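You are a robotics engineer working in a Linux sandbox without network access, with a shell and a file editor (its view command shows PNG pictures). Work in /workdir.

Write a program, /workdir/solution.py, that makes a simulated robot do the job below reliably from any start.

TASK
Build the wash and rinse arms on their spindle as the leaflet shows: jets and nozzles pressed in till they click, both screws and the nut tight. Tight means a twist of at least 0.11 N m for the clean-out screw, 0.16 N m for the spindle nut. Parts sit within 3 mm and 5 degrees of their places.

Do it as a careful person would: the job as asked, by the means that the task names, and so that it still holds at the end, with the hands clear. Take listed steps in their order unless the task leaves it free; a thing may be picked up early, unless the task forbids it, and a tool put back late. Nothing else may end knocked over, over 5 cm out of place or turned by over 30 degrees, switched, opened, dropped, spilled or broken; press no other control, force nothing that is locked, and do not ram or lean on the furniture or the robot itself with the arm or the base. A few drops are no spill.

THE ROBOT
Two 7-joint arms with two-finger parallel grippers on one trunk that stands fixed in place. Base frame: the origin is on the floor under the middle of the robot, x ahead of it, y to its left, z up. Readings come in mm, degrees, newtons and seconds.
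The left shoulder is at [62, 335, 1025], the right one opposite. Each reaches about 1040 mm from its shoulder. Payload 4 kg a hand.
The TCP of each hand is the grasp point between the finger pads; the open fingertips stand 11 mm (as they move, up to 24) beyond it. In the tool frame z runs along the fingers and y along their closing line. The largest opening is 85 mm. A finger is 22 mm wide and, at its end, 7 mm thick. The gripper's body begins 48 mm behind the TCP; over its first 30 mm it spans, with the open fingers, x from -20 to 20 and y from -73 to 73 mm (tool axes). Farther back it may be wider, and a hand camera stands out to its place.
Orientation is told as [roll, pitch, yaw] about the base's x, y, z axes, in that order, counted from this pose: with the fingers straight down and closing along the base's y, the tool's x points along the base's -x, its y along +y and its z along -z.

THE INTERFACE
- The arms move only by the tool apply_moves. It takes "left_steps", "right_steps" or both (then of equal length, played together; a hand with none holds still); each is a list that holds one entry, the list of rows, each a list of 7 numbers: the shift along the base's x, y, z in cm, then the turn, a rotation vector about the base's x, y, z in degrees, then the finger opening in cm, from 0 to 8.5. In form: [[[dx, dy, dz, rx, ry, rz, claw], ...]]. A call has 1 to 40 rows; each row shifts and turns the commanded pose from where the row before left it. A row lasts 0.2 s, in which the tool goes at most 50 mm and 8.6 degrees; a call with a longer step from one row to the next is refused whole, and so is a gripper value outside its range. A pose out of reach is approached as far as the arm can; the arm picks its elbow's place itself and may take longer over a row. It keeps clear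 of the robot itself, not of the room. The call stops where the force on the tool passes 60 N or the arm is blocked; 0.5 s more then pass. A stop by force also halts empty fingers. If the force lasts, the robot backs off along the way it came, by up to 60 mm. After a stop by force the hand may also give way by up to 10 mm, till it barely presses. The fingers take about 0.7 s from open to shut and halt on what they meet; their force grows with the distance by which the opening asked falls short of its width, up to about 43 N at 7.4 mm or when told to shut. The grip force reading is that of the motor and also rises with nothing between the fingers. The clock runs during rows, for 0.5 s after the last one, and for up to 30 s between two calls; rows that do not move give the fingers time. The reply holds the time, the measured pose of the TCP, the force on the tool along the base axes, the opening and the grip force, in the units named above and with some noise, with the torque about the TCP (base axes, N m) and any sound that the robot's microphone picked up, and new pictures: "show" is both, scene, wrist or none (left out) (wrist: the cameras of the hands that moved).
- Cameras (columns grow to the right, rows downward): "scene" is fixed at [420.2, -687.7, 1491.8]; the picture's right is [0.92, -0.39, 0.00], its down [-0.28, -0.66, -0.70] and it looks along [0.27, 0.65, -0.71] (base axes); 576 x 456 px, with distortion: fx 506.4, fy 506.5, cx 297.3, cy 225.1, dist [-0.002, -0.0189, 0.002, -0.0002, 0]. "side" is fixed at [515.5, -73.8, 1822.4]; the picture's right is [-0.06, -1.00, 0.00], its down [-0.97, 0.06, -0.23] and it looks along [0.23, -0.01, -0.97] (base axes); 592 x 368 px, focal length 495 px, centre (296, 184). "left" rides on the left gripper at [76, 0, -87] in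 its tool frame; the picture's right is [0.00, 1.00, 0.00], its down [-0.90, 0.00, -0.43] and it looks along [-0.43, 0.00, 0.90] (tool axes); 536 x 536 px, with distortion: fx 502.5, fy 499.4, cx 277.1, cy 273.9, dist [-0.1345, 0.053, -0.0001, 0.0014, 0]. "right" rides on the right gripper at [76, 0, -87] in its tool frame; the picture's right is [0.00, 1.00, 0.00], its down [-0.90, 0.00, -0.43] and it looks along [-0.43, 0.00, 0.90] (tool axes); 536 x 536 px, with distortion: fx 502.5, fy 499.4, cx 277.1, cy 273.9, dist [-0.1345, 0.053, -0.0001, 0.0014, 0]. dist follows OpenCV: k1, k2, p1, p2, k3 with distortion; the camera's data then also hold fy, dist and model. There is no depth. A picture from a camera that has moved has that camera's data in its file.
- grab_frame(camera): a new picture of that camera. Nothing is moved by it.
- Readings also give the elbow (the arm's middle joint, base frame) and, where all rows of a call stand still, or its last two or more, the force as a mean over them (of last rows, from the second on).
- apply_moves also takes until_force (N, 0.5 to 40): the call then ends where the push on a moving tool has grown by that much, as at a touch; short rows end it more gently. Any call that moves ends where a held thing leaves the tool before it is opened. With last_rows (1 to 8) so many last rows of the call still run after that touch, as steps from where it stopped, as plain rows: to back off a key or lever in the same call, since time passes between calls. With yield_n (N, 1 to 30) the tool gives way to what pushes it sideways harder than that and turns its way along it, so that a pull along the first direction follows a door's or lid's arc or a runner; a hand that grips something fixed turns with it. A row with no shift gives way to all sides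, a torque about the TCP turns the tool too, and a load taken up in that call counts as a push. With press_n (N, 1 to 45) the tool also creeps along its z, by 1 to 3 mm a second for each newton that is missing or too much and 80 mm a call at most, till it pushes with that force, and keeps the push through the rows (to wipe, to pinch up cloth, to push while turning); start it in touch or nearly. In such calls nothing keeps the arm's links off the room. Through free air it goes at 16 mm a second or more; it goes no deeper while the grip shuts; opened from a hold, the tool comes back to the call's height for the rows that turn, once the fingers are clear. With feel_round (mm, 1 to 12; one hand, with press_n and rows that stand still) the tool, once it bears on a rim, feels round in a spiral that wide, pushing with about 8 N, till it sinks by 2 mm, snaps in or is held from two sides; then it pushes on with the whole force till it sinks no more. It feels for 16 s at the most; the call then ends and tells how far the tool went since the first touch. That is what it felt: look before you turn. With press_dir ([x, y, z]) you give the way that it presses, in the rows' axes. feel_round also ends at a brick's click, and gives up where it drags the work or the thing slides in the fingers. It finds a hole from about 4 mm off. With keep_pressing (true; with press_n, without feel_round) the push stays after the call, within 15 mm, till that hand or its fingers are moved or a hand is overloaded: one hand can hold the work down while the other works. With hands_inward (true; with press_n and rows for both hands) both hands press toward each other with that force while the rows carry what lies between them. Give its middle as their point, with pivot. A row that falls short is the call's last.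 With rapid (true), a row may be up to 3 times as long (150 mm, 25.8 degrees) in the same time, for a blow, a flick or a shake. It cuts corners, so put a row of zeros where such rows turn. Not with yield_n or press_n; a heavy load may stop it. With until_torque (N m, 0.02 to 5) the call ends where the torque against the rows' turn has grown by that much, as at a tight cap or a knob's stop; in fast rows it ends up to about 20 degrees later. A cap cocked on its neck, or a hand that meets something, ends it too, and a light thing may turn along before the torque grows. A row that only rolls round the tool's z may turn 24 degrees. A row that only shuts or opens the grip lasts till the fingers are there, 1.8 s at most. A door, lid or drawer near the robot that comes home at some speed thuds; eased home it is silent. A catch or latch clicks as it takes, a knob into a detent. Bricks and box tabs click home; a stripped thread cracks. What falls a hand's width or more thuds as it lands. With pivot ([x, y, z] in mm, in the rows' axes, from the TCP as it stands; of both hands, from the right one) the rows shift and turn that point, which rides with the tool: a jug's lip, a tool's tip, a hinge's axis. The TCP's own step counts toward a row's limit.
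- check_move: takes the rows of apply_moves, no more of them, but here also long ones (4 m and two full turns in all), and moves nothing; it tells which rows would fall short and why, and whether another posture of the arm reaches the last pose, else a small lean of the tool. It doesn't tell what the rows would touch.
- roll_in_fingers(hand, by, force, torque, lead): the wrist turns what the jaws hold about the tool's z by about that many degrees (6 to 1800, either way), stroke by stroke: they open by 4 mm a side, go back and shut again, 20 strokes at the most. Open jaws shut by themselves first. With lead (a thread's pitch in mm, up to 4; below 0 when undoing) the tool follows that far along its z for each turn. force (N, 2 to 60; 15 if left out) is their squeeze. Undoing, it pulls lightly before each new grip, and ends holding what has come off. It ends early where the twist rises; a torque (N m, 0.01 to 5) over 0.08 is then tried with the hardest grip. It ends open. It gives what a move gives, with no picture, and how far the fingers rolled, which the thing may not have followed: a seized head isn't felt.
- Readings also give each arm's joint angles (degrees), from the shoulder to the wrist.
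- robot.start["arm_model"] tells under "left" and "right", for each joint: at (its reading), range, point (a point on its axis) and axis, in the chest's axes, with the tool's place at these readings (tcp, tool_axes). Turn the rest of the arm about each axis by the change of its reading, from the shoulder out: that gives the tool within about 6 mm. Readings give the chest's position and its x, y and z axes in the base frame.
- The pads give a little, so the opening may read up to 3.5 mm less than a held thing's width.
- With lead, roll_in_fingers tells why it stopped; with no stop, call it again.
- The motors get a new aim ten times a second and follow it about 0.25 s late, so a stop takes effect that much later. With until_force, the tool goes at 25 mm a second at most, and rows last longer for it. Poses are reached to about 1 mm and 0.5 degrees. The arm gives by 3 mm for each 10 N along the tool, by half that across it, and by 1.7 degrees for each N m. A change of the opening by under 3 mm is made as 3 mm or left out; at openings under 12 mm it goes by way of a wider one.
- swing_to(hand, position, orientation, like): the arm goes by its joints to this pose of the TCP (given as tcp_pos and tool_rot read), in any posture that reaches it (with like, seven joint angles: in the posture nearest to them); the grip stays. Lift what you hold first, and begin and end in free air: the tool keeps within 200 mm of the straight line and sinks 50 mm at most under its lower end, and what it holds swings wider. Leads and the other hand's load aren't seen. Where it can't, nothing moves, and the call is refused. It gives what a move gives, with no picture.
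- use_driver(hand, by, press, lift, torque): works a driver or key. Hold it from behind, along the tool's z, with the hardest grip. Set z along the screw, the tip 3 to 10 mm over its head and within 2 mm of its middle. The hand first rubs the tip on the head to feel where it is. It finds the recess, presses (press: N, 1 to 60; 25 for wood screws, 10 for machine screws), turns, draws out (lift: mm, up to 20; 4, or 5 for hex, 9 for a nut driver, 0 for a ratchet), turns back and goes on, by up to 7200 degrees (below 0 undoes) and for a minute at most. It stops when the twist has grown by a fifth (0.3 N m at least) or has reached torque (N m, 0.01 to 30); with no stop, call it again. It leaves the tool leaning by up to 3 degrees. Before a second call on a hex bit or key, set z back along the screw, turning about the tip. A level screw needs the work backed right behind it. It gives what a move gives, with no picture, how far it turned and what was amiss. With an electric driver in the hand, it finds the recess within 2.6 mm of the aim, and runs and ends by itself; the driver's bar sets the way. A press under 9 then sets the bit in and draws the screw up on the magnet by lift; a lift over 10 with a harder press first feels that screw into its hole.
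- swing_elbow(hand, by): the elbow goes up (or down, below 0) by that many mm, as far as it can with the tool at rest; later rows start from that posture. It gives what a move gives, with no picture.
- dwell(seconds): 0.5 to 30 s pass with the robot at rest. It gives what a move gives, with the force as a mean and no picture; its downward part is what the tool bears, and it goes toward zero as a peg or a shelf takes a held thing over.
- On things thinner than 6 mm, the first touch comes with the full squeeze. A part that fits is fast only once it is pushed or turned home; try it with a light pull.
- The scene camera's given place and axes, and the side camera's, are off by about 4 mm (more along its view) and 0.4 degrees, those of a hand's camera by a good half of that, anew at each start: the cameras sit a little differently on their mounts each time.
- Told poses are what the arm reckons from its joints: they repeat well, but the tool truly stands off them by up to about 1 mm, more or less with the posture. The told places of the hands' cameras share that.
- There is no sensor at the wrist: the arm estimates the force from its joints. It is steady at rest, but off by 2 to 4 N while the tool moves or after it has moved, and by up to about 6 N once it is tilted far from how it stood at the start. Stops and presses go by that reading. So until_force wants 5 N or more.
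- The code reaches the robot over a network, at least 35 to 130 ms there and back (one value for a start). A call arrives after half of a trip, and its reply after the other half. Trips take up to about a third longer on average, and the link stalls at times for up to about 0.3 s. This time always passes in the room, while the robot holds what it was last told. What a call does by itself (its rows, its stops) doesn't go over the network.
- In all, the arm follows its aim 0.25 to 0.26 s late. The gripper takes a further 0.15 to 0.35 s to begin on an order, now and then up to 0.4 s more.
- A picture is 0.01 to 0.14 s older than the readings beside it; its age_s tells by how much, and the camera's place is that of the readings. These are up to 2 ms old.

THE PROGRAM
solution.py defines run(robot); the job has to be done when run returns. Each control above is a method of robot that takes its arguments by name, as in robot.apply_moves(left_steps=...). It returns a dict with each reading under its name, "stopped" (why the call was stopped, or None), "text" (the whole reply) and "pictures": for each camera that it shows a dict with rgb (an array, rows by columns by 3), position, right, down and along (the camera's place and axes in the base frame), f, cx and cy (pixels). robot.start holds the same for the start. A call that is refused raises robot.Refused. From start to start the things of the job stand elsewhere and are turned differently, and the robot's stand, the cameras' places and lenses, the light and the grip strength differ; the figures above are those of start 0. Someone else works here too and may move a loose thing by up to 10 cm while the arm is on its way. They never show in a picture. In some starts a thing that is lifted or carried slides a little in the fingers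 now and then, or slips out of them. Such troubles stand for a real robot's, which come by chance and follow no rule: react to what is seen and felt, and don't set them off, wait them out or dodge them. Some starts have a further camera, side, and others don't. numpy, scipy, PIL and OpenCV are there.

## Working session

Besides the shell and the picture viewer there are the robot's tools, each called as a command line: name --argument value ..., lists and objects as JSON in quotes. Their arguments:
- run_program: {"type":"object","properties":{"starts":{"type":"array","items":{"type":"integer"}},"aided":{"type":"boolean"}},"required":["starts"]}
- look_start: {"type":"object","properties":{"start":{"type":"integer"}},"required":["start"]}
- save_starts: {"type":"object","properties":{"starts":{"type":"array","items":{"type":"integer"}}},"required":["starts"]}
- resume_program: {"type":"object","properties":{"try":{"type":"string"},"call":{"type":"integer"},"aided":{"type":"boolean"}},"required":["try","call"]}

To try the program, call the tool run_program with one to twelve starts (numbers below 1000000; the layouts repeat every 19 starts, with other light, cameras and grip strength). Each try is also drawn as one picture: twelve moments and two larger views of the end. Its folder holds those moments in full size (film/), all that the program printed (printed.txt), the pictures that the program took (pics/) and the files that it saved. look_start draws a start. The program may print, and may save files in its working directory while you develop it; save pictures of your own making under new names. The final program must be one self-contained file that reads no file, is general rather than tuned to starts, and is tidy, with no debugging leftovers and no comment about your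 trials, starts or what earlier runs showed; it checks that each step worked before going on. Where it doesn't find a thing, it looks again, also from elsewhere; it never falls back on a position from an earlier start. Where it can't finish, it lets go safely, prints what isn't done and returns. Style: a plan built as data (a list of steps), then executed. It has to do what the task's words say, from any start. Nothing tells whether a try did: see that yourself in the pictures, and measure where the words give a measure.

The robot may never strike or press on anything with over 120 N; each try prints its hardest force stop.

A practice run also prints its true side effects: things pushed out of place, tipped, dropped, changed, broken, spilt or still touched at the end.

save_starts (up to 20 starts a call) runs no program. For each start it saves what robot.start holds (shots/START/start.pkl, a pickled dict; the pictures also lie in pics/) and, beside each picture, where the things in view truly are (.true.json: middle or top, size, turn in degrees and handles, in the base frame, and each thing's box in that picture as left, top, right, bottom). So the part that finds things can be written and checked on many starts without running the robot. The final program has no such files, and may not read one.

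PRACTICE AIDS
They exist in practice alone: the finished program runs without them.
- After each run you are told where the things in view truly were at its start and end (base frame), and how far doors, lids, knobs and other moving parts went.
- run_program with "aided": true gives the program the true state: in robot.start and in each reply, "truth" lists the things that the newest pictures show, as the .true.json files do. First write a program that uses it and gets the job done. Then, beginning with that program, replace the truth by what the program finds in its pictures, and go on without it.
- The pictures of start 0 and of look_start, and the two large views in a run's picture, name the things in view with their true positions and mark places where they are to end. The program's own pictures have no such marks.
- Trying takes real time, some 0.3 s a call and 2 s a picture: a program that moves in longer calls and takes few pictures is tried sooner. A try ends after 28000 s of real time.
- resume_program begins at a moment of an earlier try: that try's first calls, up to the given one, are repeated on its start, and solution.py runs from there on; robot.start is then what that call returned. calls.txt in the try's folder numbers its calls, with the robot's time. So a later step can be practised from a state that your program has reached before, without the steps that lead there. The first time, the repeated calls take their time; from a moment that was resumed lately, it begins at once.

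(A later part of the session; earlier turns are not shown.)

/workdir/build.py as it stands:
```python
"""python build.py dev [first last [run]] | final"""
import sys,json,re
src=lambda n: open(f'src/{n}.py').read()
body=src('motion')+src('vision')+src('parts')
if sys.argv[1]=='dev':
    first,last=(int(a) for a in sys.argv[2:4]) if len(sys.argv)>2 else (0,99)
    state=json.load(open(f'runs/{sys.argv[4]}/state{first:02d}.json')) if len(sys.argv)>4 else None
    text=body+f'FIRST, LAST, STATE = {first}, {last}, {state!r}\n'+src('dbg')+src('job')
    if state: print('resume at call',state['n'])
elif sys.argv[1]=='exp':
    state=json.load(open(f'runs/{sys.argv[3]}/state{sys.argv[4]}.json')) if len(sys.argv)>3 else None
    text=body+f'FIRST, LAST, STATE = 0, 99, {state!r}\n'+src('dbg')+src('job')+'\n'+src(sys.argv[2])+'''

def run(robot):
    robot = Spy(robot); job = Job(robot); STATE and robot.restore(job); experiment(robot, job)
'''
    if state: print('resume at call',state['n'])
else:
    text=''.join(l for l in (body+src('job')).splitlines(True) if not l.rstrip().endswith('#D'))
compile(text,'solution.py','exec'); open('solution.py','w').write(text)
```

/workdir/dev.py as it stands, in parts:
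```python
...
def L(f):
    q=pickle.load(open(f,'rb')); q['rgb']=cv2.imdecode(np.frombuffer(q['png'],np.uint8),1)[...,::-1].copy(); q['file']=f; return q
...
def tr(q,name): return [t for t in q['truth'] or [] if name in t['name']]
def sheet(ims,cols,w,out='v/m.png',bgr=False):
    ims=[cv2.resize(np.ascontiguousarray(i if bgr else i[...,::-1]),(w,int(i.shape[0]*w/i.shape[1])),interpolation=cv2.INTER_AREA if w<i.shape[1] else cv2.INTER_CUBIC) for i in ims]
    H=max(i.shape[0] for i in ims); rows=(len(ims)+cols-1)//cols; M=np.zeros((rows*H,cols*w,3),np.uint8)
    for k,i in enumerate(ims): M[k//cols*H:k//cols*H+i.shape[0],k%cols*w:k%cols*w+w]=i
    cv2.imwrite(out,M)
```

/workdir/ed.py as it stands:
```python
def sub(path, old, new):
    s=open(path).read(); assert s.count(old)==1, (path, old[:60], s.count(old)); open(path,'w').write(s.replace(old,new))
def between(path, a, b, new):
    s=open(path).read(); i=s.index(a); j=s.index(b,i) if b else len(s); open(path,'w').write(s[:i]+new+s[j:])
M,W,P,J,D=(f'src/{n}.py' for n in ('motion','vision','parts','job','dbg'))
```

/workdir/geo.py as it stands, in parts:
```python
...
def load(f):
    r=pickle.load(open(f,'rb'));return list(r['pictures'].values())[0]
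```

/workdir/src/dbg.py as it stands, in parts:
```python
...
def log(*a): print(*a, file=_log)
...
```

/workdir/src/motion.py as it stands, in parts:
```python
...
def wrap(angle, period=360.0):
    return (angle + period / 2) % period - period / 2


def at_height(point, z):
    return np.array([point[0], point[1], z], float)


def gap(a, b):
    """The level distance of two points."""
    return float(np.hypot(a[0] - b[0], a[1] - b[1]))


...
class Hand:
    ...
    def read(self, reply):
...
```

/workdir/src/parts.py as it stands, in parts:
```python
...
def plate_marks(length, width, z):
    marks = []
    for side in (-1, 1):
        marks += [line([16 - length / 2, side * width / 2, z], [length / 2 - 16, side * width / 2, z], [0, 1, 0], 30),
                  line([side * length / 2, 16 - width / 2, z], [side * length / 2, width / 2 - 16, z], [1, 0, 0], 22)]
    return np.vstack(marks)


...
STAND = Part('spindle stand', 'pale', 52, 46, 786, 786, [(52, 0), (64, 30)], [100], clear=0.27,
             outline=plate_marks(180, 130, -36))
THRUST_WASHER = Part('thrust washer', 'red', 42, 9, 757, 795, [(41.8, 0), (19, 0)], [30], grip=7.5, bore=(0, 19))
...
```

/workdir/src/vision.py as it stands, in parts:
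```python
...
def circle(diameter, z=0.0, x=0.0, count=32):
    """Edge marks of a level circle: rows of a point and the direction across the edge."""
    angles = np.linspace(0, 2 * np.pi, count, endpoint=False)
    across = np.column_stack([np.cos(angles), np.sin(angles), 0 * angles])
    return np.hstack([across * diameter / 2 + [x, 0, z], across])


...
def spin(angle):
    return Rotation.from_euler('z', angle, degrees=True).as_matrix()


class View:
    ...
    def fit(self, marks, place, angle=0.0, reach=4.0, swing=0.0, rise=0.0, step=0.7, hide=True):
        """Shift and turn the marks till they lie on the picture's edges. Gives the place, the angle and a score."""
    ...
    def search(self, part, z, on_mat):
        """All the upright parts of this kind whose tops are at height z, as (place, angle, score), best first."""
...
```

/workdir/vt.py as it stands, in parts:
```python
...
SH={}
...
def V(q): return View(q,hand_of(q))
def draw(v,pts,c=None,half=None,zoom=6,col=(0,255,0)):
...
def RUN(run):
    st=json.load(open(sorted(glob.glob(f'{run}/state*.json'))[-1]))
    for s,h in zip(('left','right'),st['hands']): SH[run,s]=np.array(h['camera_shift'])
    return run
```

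```bash
cd /workdir && python build.py final && cp -r src src_030 && for f in runs/*/log.txt; do awk -v f=$f '/^===/{step=$2} /TROUBLE/{print f, step, $0}' $f; done | cut -c1-150 | head -120
```

```text
runs/018_start1/log.txt 2 TROUBLE the stand is not where it was
runs/018_start1/log.txt 2 TROUBLE the stand is not where it was
runs/018_start1/log.txt 2 TROUBLE the stand is not where it was
runs/018_start10/log.txt 4 TROUBLE the stand is not where it was
runs/018_start10/log.txt 4 TROUBLE the stand is not where it was
runs/018_start3/log.txt 2 TROUBLE the stand is not where it was
runs/024_start100/log.txt 6 TROUBLE the left hand did not get through (stopped in row 6 (left hand): the held thing left the tool; the commanded pose 
runs/024_start100/log.txt 6 TROUBLE the wash arm is not in the fingers
runs/024_start100/log.txt 26 TROUBLE the left hand did not get through (stopped in row 7 (left hand): the held thing left the tool; the commanded pose
runs/024_start100/log.txt 26 TROUBLE the rinse arm is not in the fingers
runs/024_start101/log.txt 38 TROUBLE the wash arm is not to be seen on the spindle
runs/024_start101/log.txt 43 TROUBLE the wash arm is not to be seen on the spindle
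runs/024_start101/log.txt 43 TROUBLE the arms do not line up
runs/024_start101/log.txt 43 TROUBLE the arms do not line up
runs/024_start102/log.txt 34 TROUBLE the rinse nozzle does not click
runs/024_start102/log.txt 34 TROUBLE the rinse nozzle does not click
runs/024_start102/log.txt 34 TROUBLE the rinse nozzle does not click
runs/024_start103/log.txt 14 TROUBLE the wash jet does not enter its hole
runs/024_start103/log.txt 20 TROUBLE the wash jet does not enter its hole
runs/024_start103/log.txt 20 TROUBLE the wash jet does not enter its hole
runs/024_start103/log.txt 22 TROUBLE the wash jet does not enter its hole
runs/024_start103/log.txt 22 TROUBLE the wash jet does not enter its hole
runs/024_start104/log.txt 4 TROUBLE the left hand did not get through (stopped in row 6 (left hand): the held thing left the tool; the commanded pose 
runs/024_start104/log.txt 4 TROUBLE the bearing bush is not in the fingers
runs/024_start104/log.txt 14 TROUBLE the wash jet does not enter its hole
runs/024_start104/log.txt 34 TROUBLE the rinse nozzle does not click
runs/024_start104/log.txt 36 TROUBLE the rinse nozzle does not click
runs/024_start104/log.txt 36 TROUBLE the rinse nozzle does not click
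runs/024_start104/log.txt 36 TROUBLE the rinse nozzle does not click
runs/024_start105/log.txt 10 TROUBLE the clean-out screw is not where it was seen
runs/024_start105/log.txt 10 TROUBLE the clean-out screw is not where it was seen
runs/024_start105/log.txt 10 TROUBLE the clean-out screw is not where it was seen
runs/024_start106/log.txt 12 TROUBLE the wash jet does not enter its hole
runs/024_start106/log.txt 12 TROUBLE the wash jet does not enter its hole
runs/024_start106/log.txt 18 TROUBLE the right hand did not get through (stopped in row 4 (right hand): the held thing left the tool; the commanded po
runs/024_start106/log.txt 18 TROUBLE the wash jet is not in the fingers
runs/024_start106/log.txt 22 TROUBLE the right hand did not get through (stopped in row 1 (right hand): the held thing left the tool; the commanded po
runs/024_start106/log.txt 22 TROUBLE the right hand did not get through (stopped in row 5 (right hand): the held thing left the tool; the commanded po
runs/024_start106/log.txt 22 TROUBLE the wash jet is not in the fingers
runs/024_start107/log.txt 18 TROUBLE the right hand did not get through (stopped in row 6 (right hand): the held thing left the tool; the commanded po
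runs/024_start107/log.txt 18 TROUBLE the wash jet is not in the fingers
runs/024_start107/log.txt 22 TROUBLE no wash jet is to be seen
runs/024_start107/log.txt 22 TROUBLE no wash jet is to be seen
runs/024_start107/log.txt 22 TROUBLE no wash jet is to be seen
runs/025_start204/log.txt  TROUBLE the right hand did not get through (stopped in row 2 (right hand): the held thing left the tool; the commanded pose
runs/028_start211/log.txt 0 TROUBLE the clean-out screw is not to be found
runs/028_start211/log.txt 0 TROUBLE the clean-out screw is not to be found
runs/028_start211/log.txt 0 TROUBLE the clean-out screw is not to be found
runs/028_start211/log.txt 0 TROUBLE the clean-out screw is not to be found
runs/028_start211/log.txt 0 TROUBLE the clean-out screw is not to be found
runs/028_start211/log.txt 0 TROUBLE the clean-out screw is not to be found
runs/028_start212/log.txt 0 TROUBLE the clean-out screw does not sit in the fingers
runs/028_start212/log.txt 0 TROUBLE the clean-out screw is not to be found
runs/028_start212/log.txt 0 TROUBLE the clean-out screw is not to be found
runs/028_start212/log.txt 0 TROUBLE the clean-out screw is not to be found
runs/028_start212/log.txt 0 TROUBLE the clean-out screw is not to be found
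runs/028_start212/log.txt 0 TROUBLE the clean-out screw is not to be found
runs/028_start213/log.txt 1 TROUBLE the wash jet lies where the fingers cannot take it
runs/028_start213/log.txt 1 TROUBLE the wash jet lies where the fingers cannot take it
runs/028_start213/log.txt 1 TROUBLE the wash jet lies where the fingers cannot take it
runs/028_start213/log.txt 1 TROUBLE the wash jet lies where the fingers cannot take it
runs/028_start213/log.txt 1 TROUBLE the wash jet lies where the fingers cannot take it
runs/028_start213/log.txt 1 TROUBLE the wash jet lies where the fingers cannot take it
runs/029_start214/log.txt 1 TROUBLE the rinse nozzle is not to be found
runs/029_start214/log.txt 1 TROUBLE the rinse nozzle is not to be found
runs/029_start214/log.txt 1 TROUBLE the rinse nozzle is not to be found
runs/029_start214/log.txt 1 TROUBLE the rinse nozzle is not to be found
runs/029_start214/log.txt 1 TROUBLE the rinse nozzle is not to be found
runs/029_start214/log.txt 1 TROUBLE the rinse nozzle is not to be found
runs/029_start215/log.txt 1 TROUBLE the rinse nozzle is not to be found
runs/029_start215/log.txt 1 TROUBLE the rinse nozzle is not to be found
runs/029_start215/log.txt 1 TROUBLE the rinse nozzle is not to be found
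runs/029_start215/log.txt 1 TROUBLE the rinse nozzle is not to be found
runs/029_start215/log.txt 1 TROUBLE the rinse nozzle is not to be found
runs/029_start215/log.txt 1 TROUBLE the rinse nozzle is not to be found
runs/029_start216/log.txt 1 TROUBLE the rinse nozzle does not sit in the fingers
runs/029_start216/log.txt 1 TROUBLE the right hand did not get through (out of reach)
runs/029_start216/log.txt 1 TROUBLE the right hand did not get through (out of reach)
runs/029_start216/log.txt 1 TROUBLE the right hand did not get through (out of reach)
runs/029_start216/log.txt 1 TROUBLE the right hand did not get through (out of reach)
runs/029_start216/log.txt 1 TROUBLE the right hand did not get through (out of reach)
runs/029_start217/log.txt 1 TROUBLE the hand finds no way to set the wash jet down
runs/029_start217/log.txt 1 TROUBLE the hand finds no way to set the wash jet down
runs/029_start217/log.txt 1 TROUBLE the hand finds no way to set the wash jet down
runs/029_start217/log.txt 1 TROUBLE the hand finds no way to set the wash jet down
runs/029_start217/log.txt 1 TROUBLE the hand finds no way to set the wash jet down
runs/029_start217/log.txt 1 TROUBLE the hand finds no way to set the wash jet down
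runs/029_start218/log.txt 0 TROUBLE the rinse nozzle is not to be found
runs/029_start218/log.txt 0 TROUBLE the rinse nozzle is not to be found
runs/029_start218/log.txt 0 TROUBLE the rinse nozzle is not to be found
runs/029_start218/log.txt 0 TROUBLE the rinse nozzle is not to be found
runs/029_start218/log.txt 0 TROUBLE the rinse nozzle is not to be found
runs/029_start218/log.txt 0 TROUBLE the rinse nozzle is not to be found
runs/029_start219/log.txt 0 TROUBLE the wash jet does not go between the fingers
runs/029_start219/log.txt 0 TROUBLE the wash jet does not go between the fingers
runs/029_start219/log.txt 0 TROUBLE the wash jet does not go between the fingers
runs/029_start219/log.txt 0 TROUBLE the wash jet does not go between the fingers
runs/029_start219/log.txt 0 TROUBLE the wash jet does not go between the fingers
runs/029_start219/log.txt 0 TROUBLE the wash jet lies where the fingers cannot take it
runs/030_start300/log.txt 18 TROUBLE the arm spacer has slipped out of the fingers
runs/030_start300/log.txt 33 TROUBLE the stand is not where it was
runs/030_start300/log.txt 33 TROUBLE the stand is not to be seen
runs/030_start300/log.txt 33 TROUBLE the stand is not where it was
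runs/030_start300/log.txt 33 TROUBLE the stand is not where it was
runs/030_start300/log.txt 33 TROUBLE the stand is not where it was
runs/030_start300/log.txt 33 TROUBLE the stand is not where it was
runs/030_start301/log.txt 31 TROUBLE the spindle nut has slipped out of the fingers
runs/030_start305/log.txt 15 TROUBLE the right hand did not get through (stopped in row 2 (right hand): the held thing left the tool; the commanded po
runs/030_start305/log.txt 26 TROUBLE the rinse nozzle does not click
runs/030_start305/log.txt 26 TROUBLE the rinse nozzle does not click
runs/030_start305/log.txt 26 TROUBLE the rinse nozzle does not click
runs/030_start305/log.txt 26 TROUBLE the rinse nozzle does not click
runs/030_start305/log.txt 26 TROUBLE the rinse nozzle does not click
runs/030_start305/log.txt 26 TROUBLE the rinse nozzle does not click
runs/030_start306/log.txt 6 TROUBLE the wash arm has slipped out of the fingers
runs/030_start306/log.txt 6 TROUBLE the wash arm has slipped out of the fingers
runs/030_start306/log.txt 20 TROUBLE the rinse arm has slipped out of the fingers
runs/030_start306/log.txt 26 TROUBLE the rinse nozzle has slipped out of the fingers
runs/030_start306/log.txt 26 TROUBLE the rinse nozzle is not to be found
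runs/030_start306/log.txt 26 TROUBLE the rinse nozzle is not to be found
```

```bash
cd /workdir && ls; ls runs/030_start301 | head -30; cat runs/030_start301/printed.txt | head -40; cat dev.py
```

```text
build.py
dev.py
ed.py
geo.py
lg.py
lib0.py
lib1.py
mont.py
pics
rect.py
runs
shots
solution.py
src
src_024
src_030
src_pre028
start0
summ.py
t1.py
t10.py
t2.py
t20.py
t21.py
t3.py
t4.py
t5.py
t6.py
t7.py
t8.py
t9.py
v
vt.py
x.py
y.py
calls.txt
film
film.png
log.txt
p003_r_calib.pkl
p005_r_calib.pkl
p008_l_calib.pkl
p010_l_calib.pkl
p012_r_stand.pkl
p014_l_survey.pkl
p016_l_near.pkl
p021_l_held.pkl
p024_l_tip.pkl
p031_l_placed.pkl
p033_l_survey.pkl
p035_l_near.pkl
p040_l_held.pkl
p042_l_tip.pkl
p051_l_placed.pkl
p053_l_survey.pkl
p055_l_near.pkl
p060_l_held.pkl
p062_l_tip.pkl
p069_l_placed.pkl
p076_r_arm.pkl
p078_r_survey.pkl
p080_r_near.pkl
p085_r_held.pkl
p087_r_hole.pkl
p094_r_entered.pkl
The arms are built.
import pickle,cv2,numpy as np,glob,os
def L(f):
    q=pickle.load(open(f,'rb')); q['rgb']=cv2.imdecode(np.frombuffer(q['png'],np.uint8),1)[...,::-1].copy(); q['file']=f; return q
def G(pat): return [L(f) for f in sorted(glob.glob(pat))]
def tr(q,name): return [t for t in q['truth'] or [] if name in t['name']]
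def sheet(ims,cols,w,out='v/m.png',bgr=False):
    ims=[cv2.resize(np.ascontiguousarray(i if bgr else i[...,::-1]),(w,int(i.shape[0]*w/i.shape[1])),interpolation=cv2.INTER_AREA if w<i.shape[1] else cv2.INTER_CUBIC) for i in ims]
    H=max(i.shape[0] for i in ims); rows=(len(ims)+cols-1)//cols; M=np.zeros((rows*H,cols*w,3),np.uint8)
    for k,i in enumerate(ims): M[k//cols*H:k//cols*H+i.shape[0],k%cols*w:k%cols*w+w]=i
    cv2.imwrite(out,M)
```

```bash
cd /workdir && cat > t22.py <<'E'
from vt import *
import sys,time
STAND.clear=0.0
out=[]
for run in sorted(glob.glob('runs/030_start30[0-4]')):
    RUN(run)
    fs=sorted(glob.glob(f'{run}/p*_r_arm.pkl'))+sorted(glob.glob(f'{run}/p*_r_stand.pkl'))
    fs=sorted(fs)
    for f in fs[-7::2]+fs[len(fs)//2:len(fs)//2+1]:
        q=L(f); v=V(q); t=tr(q,'stand')
        if not t: continue
        c=np.array(t[0]['centre']); t0=time.time()
        found=v.search(STAND,STAND.top,on_mat=False)
        o=v.fit(STAND.outline,at_height(c,786),t[0]['yaw'],reach=6,swing=4,step=1.0)
        print(f[5:],[(round(gap(p,c),1),round(s,2)) for p,a,s in found],'outline',round(gap(o[0],c),1),round(wrap(o[1]-t[0]['yaw'],180),1),round(o[2],2),round(time.time()-t0,1),flush=True)
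E
python t22.py
```

```text
030_start300/p756_r_stand.pkl [(2.3, 0.27), (76.2, 0.2), (47.4, 0.19), (27.0, 0.16)] outline 2.4 -1.6 0.27 1.6
030_start300/p760_r_stand.pkl [(30.1, 0.2), (71.4, 0.17), (32.9, 0.17), (68.3, 0.16)] outline 2.0 -1.9 0.29 1.8
030_start300/p764_r_stand.pkl [(65.6, 0.22), (65.3, 0.21), (19.1, 0.2), (278.8, 0.16)] outline 1.8 -1.8 0.29 1.7
030_start300/p768_r_arm.pkl [(71.6, 0.17), (23.1, 0.17), (68.4, 0.16), (32.6, 0.16)] outline 2.1 -1.9 0.3 1.6
030_start300/p732_r_stand.pkl [(64.3, 0.23), (20.0, 0.21), (66.5, 0.21), (276.0, 0.15)] outline 2.0 -2.0 0.28 1.7
030_start301/p526_r_arm.pkl [(1.8, 0.35), (33.0, 0.17), (32.4, 0.16), (40.1, 0.15)] outline 1.8 0.1 0.4 1.6
030_start301/p674_r_arm.pkl [(2.4, 0.37), (25.8, 0.18), (27.6, 0.18), (93.9, 0.12)] outline 2.9 0.1 0.42 1.6
030_start301/p686_r_arm.pkl [(48.7, 0.2), (25.5, 0.2), (63.5, 0.2), (39.7, 0.17)] outline 3.0 0.4 0.4 1.6
030_start301/p698_r_arm.pkl [(1.2, 0.34), (25.2, 0.2), (27.2, 0.2), (63.5, 0.16)] outline 3.5 0.3 0.38 1.6
030_start301/p447_r_arm.pkl [(1.1, 0.36), (26.6, 0.19), (57.9, 0.18), (57.8, 0.17)] outline 1.8 -0.2 0.39 1.6
030_start302/p437_r_arm.pkl [(1.5, 0.33), (67.8, 0.17), (35.2, 0.15), (29.2, 0.14)] outline 1.5 0.1 0.37 1.6
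030_start302/p673_r_arm.pkl [(1.9, 0.36), (26.1, 0.22), (27.5, 0.18), (91.4, 0.17)] outline 1.9 0.1 0.4 1.7
030_start302/p685_r_arm.pkl [(1.6, 0.34), (27.3, 0.23), (32.4, 0.18), (54.6, 0.16)] outline 1.6 0.5 0.37 1.6
030_start302/p697_r_arm.pkl [(1.8, 0.36), (25.7, 0.22), (28.3, 0.19), (26.7, 0.18)] outline 1.9 0.1 0.39 1.6
030_start302/p332_r_arm.pkl [(1.7, 0.33), (57.6, 0.22), (67.8, 0.17), (29.1, 0.14)] outline 1.6 0.0 0.37 1.6
030_start303/p437_r_arm.pkl [(1.7, 0.37), (20.7, 0.17), (55.7, 0.16), (33.1, 0.15)] outline 1.7 0.6 0.42 1.6
030_start303/p646_r_arm.pkl [(1.9, 0.39), (24.8, 0.22), (130.3, 0.21), (40.6, 0.16)] outline 1.9 0.9 0.44 1.6
030_start303/p658_r_arm.pkl [(1.8, 0.35), (66.7, 0.2), (25.2, 0.19), (33.0, 0.17)] outline 1.9 0.8 0.4 1.6
030_start303/p670_r_arm.pkl [(1.6, 0.38), (33.0, 0.19), (27.5, 0.19), (69.7, 0.16)] outline 1.5 0.6 0.44 1.6
030_start303/p360_r_arm.pkl [(1.6, 0.36), (22.5, 0.16), (53.5, 0.15), (34.5, 0.14)] outline 1.7 0.6 0.4 1.6
030_start304/p532_r_arm.pkl [(2.9, 0.3), (35.3, 0.19), (58.4, 0.15), (98.1, 0.14)] outline 3.7 -0.1 0.34 1.6
030_start304/p663_r_arm.pkl [(3.4, 0.32), (21.9, 0.18), (27.2, 0.17), (94.6, 0.13)] outline 3.7 -0.5 0.36 1.6
030_start304/p675_r_arm.pkl [(3.1, 0.32), (23.1, 0.18), (27.8, 0.18), (59.9, 0.17)] outline 3.3 0.1 0.35 1.6
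030_start304/p687_r_arm.pkl [(2.6, 0.33), (34.7, 0.19), (25.0, 0.19), (25.8, 0.17)] outline 3.6 -0.3 0.36 1.7
030_start304/p439_r_arm.pkl [(134.1, 0.19), (21.6, 0.18), (69.0, 0.17), (98.2, 0.16)] outline 2.8 -0.2 0.35 1.7
```

```bash
cd /workdir && cat > t23.py <<'E'
from vt import *
ims=[]
for run in sorted(glob.glob('runs/030_start30*'))+sorted(glob.glob('runs/024_start10*')):
    RUN(run)
    f=sorted(glob.glob(f'{run}/p*_r_stand.pkl'))[0]
    q=L(f); v=V(q); t=tr(q,'stand')
    if not t: continue
    c=np.array(t[0]['centre'])
    o=v.fit(STAND.marks,at_height(c,786),t[0]['yaw'],reach=6,swing=4,step=1.0)
    print(f[5:],(o[0]-c).round(1)[:2],round(wrap(o[1]-t[0]['yaw'],180),1),round(o[2],2))
    if '300' in run:
        ims.append(draw(v,o[0]+STAND.marks[:,:3]@spin(o[1]).T)); ims.append(draw(v,o[0]+STAND.marks[:1,:3]@spin(o[1]).T,c=c,half=170))
        q=L(f'{run}/p768_r_arm.pkl'); v=V(q)
        o=v.fit(STAND.outline,at_height(c,786),t[0]['yaw'],reach=6,swing=4,step=1.0)
        ims.append(draw(v,o[0]+STAND.marks[:,:3]@spin(o[1]).T));ims.append(draw(v,o[0]+STAND.marks[:1,:3]@spin(o[1]).T,c=c,half=170))
sheet(ims,2,600)
E
python t23.py
```

```text
030_start300/p012_r_stand.pkl [-1.2  1.8] -0.2 0.35
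030_start301/p012_r_stand.pkl [-0.8  1.7] 0.2 0.46
030_start302/p012_r_stand.pkl [ 1.8 -0.5] 0.2 0.48
030_start303/p012_r_stand.pkl [0.5 1.3] 0.7 0.54
030_start304/p012_r_stand.pkl [-2.   2.6] -0.2 0.41
030_start305/p012_r_stand.pkl [2.7 1.8] 0.0 0.51
030_start306/p012_r_stand.pkl [0.8 0. ] -0.2 0.5
030_start307/p012_r_stand.pkl [ 0.9 -0.4] -0.4 0.47
024_start100/p012_r_stand.pkl [0.7 0.2] 0.1 0.44
024_start101/p012_r_stand.pkl [-0.9  2. ] -0.1 0.44
024_start102/p012_r_stand.pkl [2.1 2.9] -0.1 0.53
024_start103/p012_r_stand.pkl [0.2 1.2] 0.3 0.47
024_start104/p012_r_stand.pkl [0.5 1.4] 0.4 0.49
024_start105/p012_r_stand.pkl [0.5 0.1] 0.7 0.51
024_start106/p012_r_stand.pkl [0.1 0.2] -0.2 0.5
024_start107/p012_r_stand.pkl [-0.2  0.6] 0.8 0.43
```

View /workdir/v/m.png

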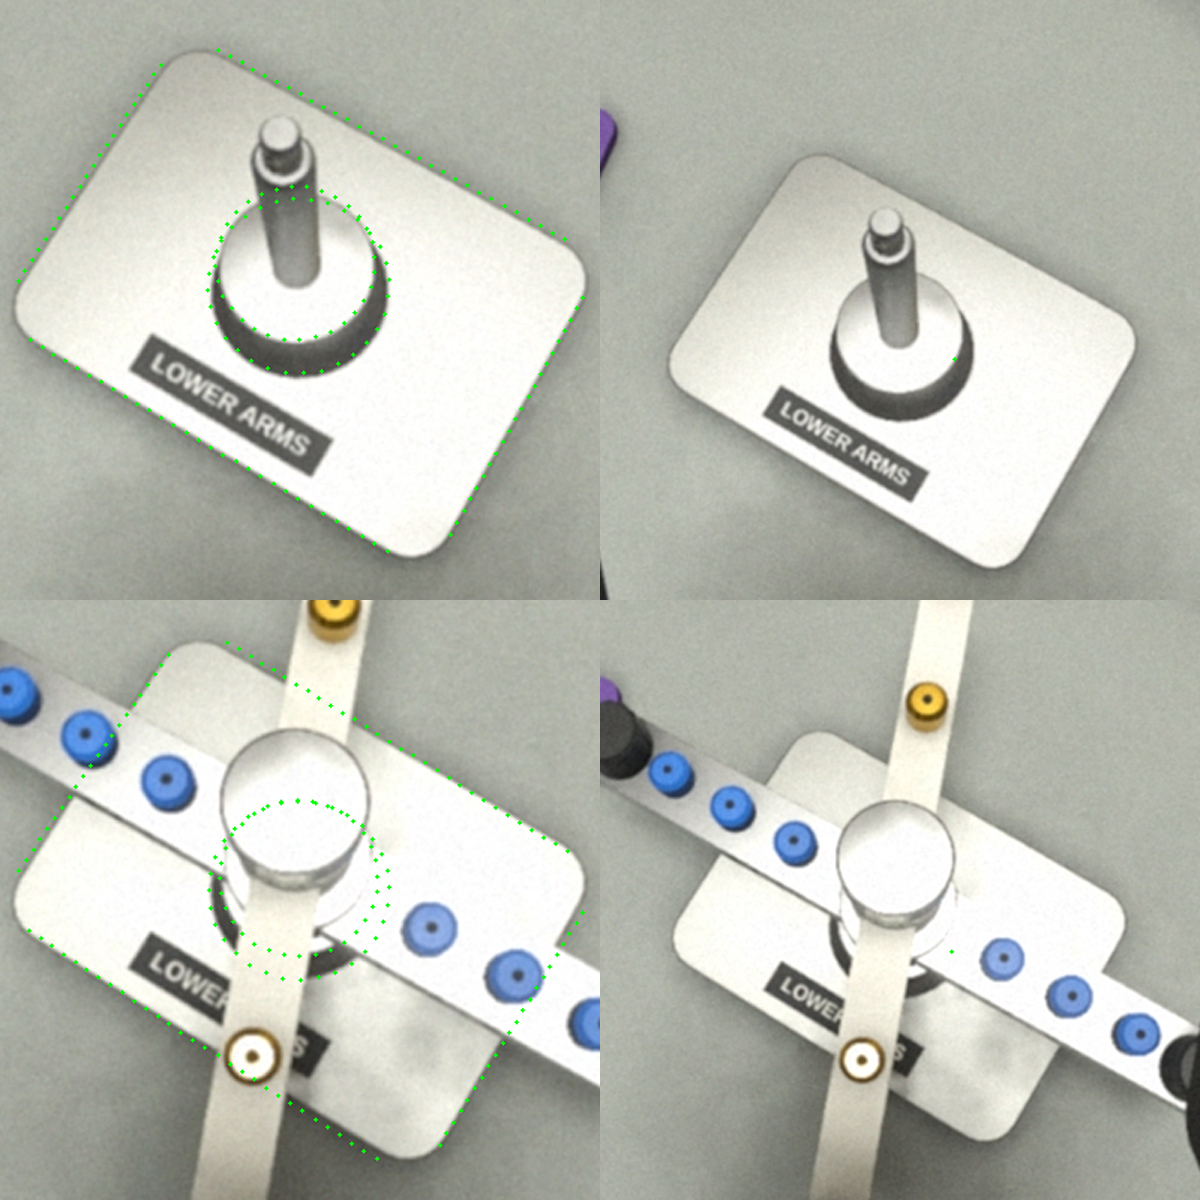

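```bash
cd /workdir && cat > t23.py <<'E'
from vt import *
for run in sorted(glob.glob('runs/030_start30*'))+sorted(glob.glob('runs/024_start10*')):
    RUN(run)
    f=sorted(glob.glob(f'{run}/p*_r_stand.pkl'))[0]
    q=L(f); v=V(q); t=tr(q,'stand')
    c=np.array(t[0]['centre'])
    best=[]
    for l in (174,176,178,180,182):
        for w in (124,126,128,130,132):
            o=v.fit(plate_marks(l,w,-36),at_height(c,786),t[0]['yaw'],reach=4,swing=1,step=1.0)
            best.append((round(o[2],2),l,w))
    print(f[5:],t[0].get('size'),t[0]['foot_top_z'],sorted(best)[-3:], SH[run,'right'].round(1), v.lens[0,0].round(1), v.lens[1,1].round(1))
E
python t23.py
```

```text
030_start300/p012_r_stand.pkl [180.0, 130.0, 160.0] [740.0, 900.0] [(0.44, 178, 126), (0.47, 176, 128), (0.48, 178, 128)] [-3.1  2.9  0.2] 502.5 499.4
030_start301/p012_r_stand.pkl [180.0, 130.0, 160.0] [740.0, 900.0] [(0.53, 182, 128), (0.58, 180, 128), (0.64, 178, 128)] [-1.4 -1.4 -5.5] 502.5 499.4
030_start302/p012_r_stand.pkl [180.0, 130.0, 160.0] [740.0, 900.0] [(0.51, 178, 130), (0.51, 180, 128), (0.55, 178, 128)] [-1.  -1.1  0.9] 502.5 499.4
030_start303/p012_r_stand.pkl [180.0, 130.0, 160.0] [740.0, 900.0] [(0.53, 178, 130), (0.54, 180, 128), (0.56, 178, 128)] [ 0.3 -2.5  3.1] 502.5 499.4
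030_start304/p012_r_stand.pkl [180.0, 130.0, 160.0] [740.0, 900.0] [(0.46, 176, 128), (0.48, 180, 128), (0.54, 178, 128)] [ 1.1  1.8 -1.5] 502.5 499.4
030_start305/p012_r_stand.pkl [180.0, 130.0, 160.0] [740.0, 900.0] [(0.54, 180, 128), (0.56, 178, 130), (0.58, 178, 128)] [-2.6  0.8  2.6] 502.5 499.4
030_start306/p012_r_stand.pkl [180.0, 130.0, 160.0] [740.0, 900.0] [(0.52, 182, 128), (0.57, 180, 128), (0.64, 178, 128)] [-1.9 -1.5 -4.2] 502.5 499.4
030_start307/p012_r_stand.pkl [180.0, 130.0, 160.0] [740.0, 900.0] [(0.51, 180, 128), (0.52, 178, 130), (0.56, 178, 128)] [-1.3 -2.3  2.1] 502.5 499.4
024_start100/p012_r_stand.pkl [180.0, 130.0, 160.0] [740.0, 900.0] [(0.5, 182, 128), (0.55, 180, 128), (0.61, 178, 128)] [ 1.2  0.8 -0.4] 502.5 499.4
024_start101/p012_r_stand.pkl [180.0, 130.0, 160.0] [740.0, 900.0] [(0.49, 178, 130), (0.51, 180, 128), (0.58, 178, 128)] [-2.3  1.4 -1. ] 502.5 499.4
024_start102/p012_r_stand.pkl [180.0, 130.0, 160.0] [740.0, 900.0] [(0.53, 180, 130), (0.54, 178, 128), (0.54, 178, 130)] [-2.4 -0.1  3.4] 502.5 499.4
024_start103/p012_r_stand.pkl [180.0, 130.0, 160.0] [740.0, 900.0] [(0.47, 180, 128), (0.49, 178, 130), (0.5, 178, 128)] [-3.6  4.2 -1.9] 502.5 499.4
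024_start104/p012_r_stand.pkl [180.0, 130.0, 160.0] [740.0, 900.0] [(0.53, 178, 130), (0.53, 180, 128), (0.58, 178, 128)] [ 0.4 -0.7  2.7] 502.5 499.4
024_start105/p012_r_stand.pkl [180.0, 130.0, 160.0] [740.0, 900.0] [(0.53, 178, 130), (0.53, 180, 128), (0.61, 178, 128)] [-0.5  0.3  4.6] 502.5 499.4
024_start106/p012_r_stand.pkl [180.0, 130.0, 160.0] [740.0, 900.0] [(0.58, 178, 130), (0.6, 180, 128), (0.66, 178, 128)] [-0.7  0.6  3.3] 502.5 499.4
024_start107/p012_r_stand.pkl [180.0, 130.0, 160.0] [740.0, 900.0] [(0.5, 182, 128), (0.53, 180, 128), (0.6, 178, 128)] [ 0.6 -0.  -0.8] 502.5 499.4
```

```bash
cd /workdir && python - <<'E'
from ed import *
sub(P,"outline=plate_marks(180, 130, -36)","outline=plate_marks(178, 128, -36)")
E
python t22.py | cut -c1-140
```

```text
030_start300/p756_r_stand.pkl [(2.7, 0.32), (76.2, 0.21), (48.1, 0.19), (28.1, 0.17)] outline 2.6 0.0 0.34 1.7
030_start300/p760_r_stand.pkl [(71.0, 0.18), (31.7, 0.17), (33.2, 0.17), (68.0, 0.15)] outline 2.1 -0.4 0.44 1.8
030_start300/p764_r_stand.pkl [(64.7, 0.22), (19.6, 0.21), (71.2, 0.19), (279.5, 0.17)] outline 1.8 -0.4 0.4 1.8
030_start300/p768_r_arm.pkl [(22.9, 0.17), (71.0, 0.17), (32.6, 0.17), (70.0, 0.16)] outline 2.1 -0.4 0.44 1.7
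030_start300/p732_r_stand.pkl [(64.7, 0.22), (19.7, 0.21), (65.8, 0.2), (277.0, 0.15)] outline 1.9 -0.2 0.4 1.8
030_start301/p526_r_arm.pkl [(1.3, 0.45), (33.8, 0.17), (32.5, 0.17), (42.2, 0.15)] outline 1.2 0.1 0.54 1.7
030_start301/p674_r_arm.pkl [(2.3, 0.48), (25.7, 0.19), (26.1, 0.18), (97.8, 0.13)] outline 2.4 0.1 0.57 1.7
030_start301/p686_r_arm.pkl [(64.9, 0.21), (25.5, 0.21), (47.7, 0.2), (37.9, 0.16)] outline 2.5 0.3 0.54 1.7
030_start301/p698_r_arm.pkl [(2.1, 0.46), (25.3, 0.21), (26.4, 0.17), (63.5, 0.15)] outline 2.3 0.2 0.56 1.7
030_start301/p447_r_arm.pkl [(0.9, 0.44), (58.0, 0.2), (24.9, 0.19), (55.6, 0.16)] outline 1.1 0.2 0.54 1.7
030_start302/p437_r_arm.pkl [(1.6, 0.39), (68.9, 0.17), (35.2, 0.15), (26.2, 0.15)] outline 1.6 0.2 0.47 1.7
030_start302/p673_r_arm.pkl [(1.8, 0.42), (25.1, 0.25), (27.3, 0.2), (92.1, 0.17)] outline 1.8 0.1 0.49 1.6
030_start302/p685_r_arm.pkl [(1.8, 0.4), (26.0, 0.23), (32.8, 0.16), (54.6, 0.16)] outline 1.8 0.1 0.45 1.6
030_start302/p697_r_arm.pkl [(1.8, 0.42), (24.4, 0.23), (27.6, 0.19), (27.8, 0.19)] outline 1.8 0.2 0.5 1.7
030_start302/p332_r_arm.pkl [(1.8, 0.39), (58.5, 0.21), (67.5, 0.17), (26.0, 0.15)] outline 1.7 0.1 0.46 1.8
030_start303/p437_r_arm.pkl [(1.7, 0.4), (20.2, 0.17), (54.4, 0.16), (34.3, 0.15)] outline 1.7 0.8 0.47 1.7
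030_start303/p646_r_arm.pkl [(2.0, 0.42), (23.5, 0.24), (129.4, 0.2), (43.9, 0.17)] outline 1.9 0.7 0.49 1.7
030_start303/p658_r_arm.pkl [(1.7, 0.38), (25.5, 0.22), (65.0, 0.19), (33.2, 0.17)] outline 1.7 0.8 0.44 1.6
030_start303/p670_r_arm.pkl [(1.6, 0.41), (32.6, 0.18), (26.9, 0.18), (66.9, 0.17)] outline 1.5 0.7 0.48 1.7
030_start303/p360_r_arm.pkl [(1.5, 0.4), (22.0, 0.16), (53.5, 0.16), (32.2, 0.15)] outline 1.6 0.8 0.46 1.7
030_start304/p532_r_arm.pkl [(3.0, 0.37), (34.6, 0.21), (58.9, 0.14), (97.8, 0.14)] outline 2.9 -0.2 0.44 1.7
030_start304/p663_r_arm.pkl [(2.8, 0.42), (28.0, 0.21), (19.5, 0.18), (98.6, 0.13)] outline 2.8 -0.3 0.49 1.8
030_start304/p675_r_arm.pkl [(2.8, 0.37), (24.4, 0.21), (60.9, 0.18), (27.8, 0.16)] outline 2.8 -0.3 0.43 1.8
030_start304/p687_r_arm.pkl [(2.6, 0.41), (27.2, 0.2), (24.5, 0.19), (34.4, 0.18)] outline 2.8 -0.3 0.48 1.8
030_start304/p439_r_arm.pkl [(21.0, 0.22), (69.2, 0.19), (133.5, 0.19), (97.6, 0.16)] outline 2.9 -0.3 0.45 1.8
```

```bash
cd /workdir && cat t21.py; grep -h "^held spindle nut\|^held wash arm" runs/030*/log.txt | head -40
```

```text
from vt import *
for run in ('runs/023_start3',):
    RUN(run)
    for q in G(f'{run}/p*_r_arm.pkl'):
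        v=V(q); T=tr(q,'stand')[0]
        place,plate,ps=v.fit(STAND.marks,at_height(T['centre'],786),T['yaw'],reach=4,swing=3,step=1.0)
        out=[]
        for arm in (WASH_ARM,RINSE_ARM):
            t=tr(q,arm.name)[0]['yaw']
            offs=np.stack(np.meshgrid([-2,-1,0,1,2.],[-2,-1,0,1,2.],[0.]),-1).reshape(-1,3)
            A=np.arange(-90,90,0.5)
            S=np.array([v.edge_scores(arm.outline,at_height(place,arm.seated)+offs,t+a,1.2).max() for a in A])
            far=np.abs(A)>5
            out.append(f'{arm.name} {t}: true {S[~far].max():.2f}@{A[~far][S[~far].argmax()]} false {S[far].max():.2f}@{A[far][S[far].argmax()]} med {np.median(S):.2f}')
        print(q['file'][-14:],round(ps,2),*out,sep=' | ')
held wash arm shift [0.44 0.86 0.  ] 0.53 [781.1 262.5 826.7]
held wash arm shift [-1.    0.01  0.  ] 0.44 [764.8 -56.2 948.6]
held wash arm shift [ 1.44 -0.12  0.  ] 0.57 [765.9 -53.1 941.1]
held spindle nut shift [ 1.22 -0.63  0.  ] 0.29 [631.4 144.1 817.9]
held spindle nut shift [0.11 0.63 0.  ] 0.38 [737.7 -38.2 935.2]
held wash arm shift [0.16 0.09 0.  ] 0.57 [788.1 277.4 826.3]
held wash arm shift [-0.31  0.21  0.  ] 0.65 [732.4 -50.6 947.1]
held spindle nut shift [1.1  1.54 0.  ] 0.31 [643.5 156.3 818.6]
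held spindle nut shift [ 0.09 -0.8   0.  ] 0.41 [705.6 -34.2 935.4]
held wash arm shift [0.58 0.46 0.  ] 0.49 [798.7 234.1 827.5]
held wash arm shift [-1.57 -0.81  0.  ] 0.56 [ 747.8 -111.9  947.7]
held spindle nut shift [0.86 1.14 0.  ] 0.32 [616.6 174.3 817.1]
held spindle nut shift [ 1.38 -0.25  0.  ] 0.43 [722.5 -95.5 937. ]
held wash arm shift [-0.64  0.38  0.  ] 0.55 [833.9 224.9 826.2]
held wash arm shift [-0.74 -0.47  0.  ] 0.3 [713.7 -91.2 947.4]
held spindle nut shift [0.16 0.38 0.  ] 0.3 [646.3 194.  817.2]
held spindle nut shift [0.03 0.98 0.  ] 0.35 [688.4 -71.8 936.7]
held wash arm shift [-0.07  0.65  0.  ] 0.52 [789.7 246.4 826.4]
held wash arm shift [-0.42 -0.26  0.  ] 0.58 [719.5 -72.5 944.2]
held spindle nut shift [-0.14 -0.16  0.  ] 0.35 [634.8 132.5 817.1]
held spindle nut shift [ 1.56 -0.24  0.  ] 0.44 [693.4 -57.4 935.8]
held wash arm shift [0.39 0.59 0.  ] 0.57 [783.5 238.1 826. ]
held wash arm shift [0. 0. 0.] 0.5 [752.5 -87.1 947.3]
held wash arm shift [-0.13 -0.55  0.  ] 0.52 [752.  -83.5 942. ]
held wash arm shift [ 0.2  -0.15  0.  ] 0.54 [802.5 224.6 826.2]
held wash arm shift [ 0.08 -0.54  0.  ] 0.58 [712.6 -84.3 947.9]
held wash arm shift [-0.26  0.93  0.  ] 0.44 [812.7 232.4 826.2]
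held wash arm shift [-1.47  0.96  0.  ] 0.24 [728.3 -84.4 947.6]
held wash arm shift [ 2.66 -1.24  0.  ] 0.46 [730.6 -87.5 942.7]
held wash arm shift [-0.1  -0.14  0.  ] 0.49 [728.3 -84.8 942.9]
held wash arm shift [-0.69  0.23  0.  ] 0.46 [727.9 -84.6 944.7]
held wash arm shift [ 0.35 -0.25  0.  ] 0.48 [728.7 -84.3 944.4]
held wash arm shift [-0.09  0.14  0.  ] 0.47 [728.6 -84.4 944.8]
held wash arm shift [-0.14  0.1   0.  ] 0.48 [728.5 -83.8 943.4]
```

```bash
cd /workdir && cat > t24.py <<'E'
from vt import *
import re
ims=[]
for run in sorted(glob.glob('runs/030_start30[0-4]')):
    RUN(run)
    lines=open(f'{run}/log.txt').read().split('\n')
    tops=[np.array([float(a) for a in l.split('[')[-1].strip(']').split()]) for l in lines if l.startswith('held spindle nut')]
    nears=[np.array([float(a) for a in l.split('[')[1].split(']')[0].split()]) for l in lines if l.startswith('near') and '772' in l]
    n=json.load(open(f'{run}/state31.json'))['n']
    fs=[f for f in sorted(glob.glob(f'{run}/p*_l_*.pkl')) if int(os.path.basename(f)[1:4])>n]
    near=[f for f in fs if 'near' in f][-1]; held=[f for f in fs if 'held' in f][-1]; tip=[f for f in fs if 'tip' in f][-1]
    for f,top in ((near,nears[-1]),(held,tops[-2]),(tip,tops[-1])):
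        v=V(L(f))
        print(f[5:],[(d,round(v.fit(circle(d),top,reach=2,step=0.4)[2],2)) for d in (30,31,31.5,32,32.5,33,33.6,34)])
        p=v.fit(circle(32),top,reach=2,step=0.4)[0]
        ims.append(draw(v,p+circle(32)[:,:3],half=70))
sheet(ims,5,260)
E
python t24.py
```

```text
030_start300/p581_l_near.pkl [(30, 0.34), (31, 0.41), (31.5, 0.49), (32, 0.53), (32.5, 0.52), (33, 0.48), (33.6, 0.37), (34, 0.31)]
030_start300/p586_l_held.pkl [(30, 0.29), (31, 0.37), (31.5, 0.53), (32, 0.54), (32.5, 0.46), (33, 0.37), (33.6, 0.31), (34, 0.3)]
030_start300/p588_l_tip.pkl [(30, 0.32), (31, 0.41), (31.5, 0.59), (32, 0.63), (32.5, 0.54), (33, 0.41), (33.6, 0.36), (34, 0.34)]
030_start301/p573_l_near.pkl [(30, 0.35), (31, 0.41), (31.5, 0.58), (32, 0.6), (32.5, 0.57), (33, 0.5), (33.6, 0.37), (34, 0.33)]
030_start301/p578_l_held.pkl [(30, 0.36), (31, 0.45), (31.5, 0.6), (32, 0.53), (32.5, 0.53), (33, 0.42), (33.6, 0.35), (34, 0.34)]
030_start301/p580_l_tip.pkl [(30, 0.33), (31, 0.44), (31.5, 0.66), (32, 0.67), (32.5, 0.57), (33, 0.47), (33.6, 0.42), (34, 0.4)]
030_start302/p545_l_near.pkl [(30, 0.39), (31, 0.46), (31.5, 0.59), (32, 0.62), (32.5, 0.57), (33, 0.49), (33.6, 0.38), (34, 0.36)]
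030_start302/p550_l_held.pkl [(30, 0.36), (31, 0.42), (31.5, 0.56), (32, 0.55), (32.5, 0.49), (33, 0.41), (33.6, 0.35), (34, 0.34)]
030_start302/p552_l_tip.pkl [(30, 0.33), (31, 0.43), (31.5, 0.64), (32, 0.68), (32.5, 0.56), (33, 0.49), (33.6, 0.42), (34, 0.42)]
030_start303/p546_l_near.pkl [(30, 0.33), (31, 0.38), (31.5, 0.47), (32, 0.48), (32.5, 0.52), (33, 0.51), (33.6, 0.4), (34, 0.36)]
030_start303/p551_l_held.pkl [(30, 0.31), (31, 0.37), (31.5, 0.47), (32, 0.44), (32.5, 0.46), (33, 0.39), (33.6, 0.3), (34, 0.28)]
030_start303/p553_l_tip.pkl [(30, 0.3), (31, 0.39), (31.5, 0.57), (32, 0.54), (32.5, 0.54), (33, 0.44), (33.6, 0.39), (34, 0.4)]
030_start304/p560_l_near.pkl [(30, 0.38), (31, 0.43), (31.5, 0.51), (32, 0.52), (32.5, 0.53), (33, 0.54), (33.6, 0.43), (34, 0.36)]
030_start304/p565_l_held.pkl [(30, 0.31), (31, 0.38), (31.5, 0.5), (32, 0.56), (32.5, 0.51), (33, 0.46), (33.6, 0.35), (34, 0.3)]
030_start304/p567_l_tip.pkl [(30, 0.3), (31, 0.39), (31.5, 0.52), (32, 0.67), (32.5, 0.56), (33, 0.5), (33.6, 0.44), (34, 0.39)]
```

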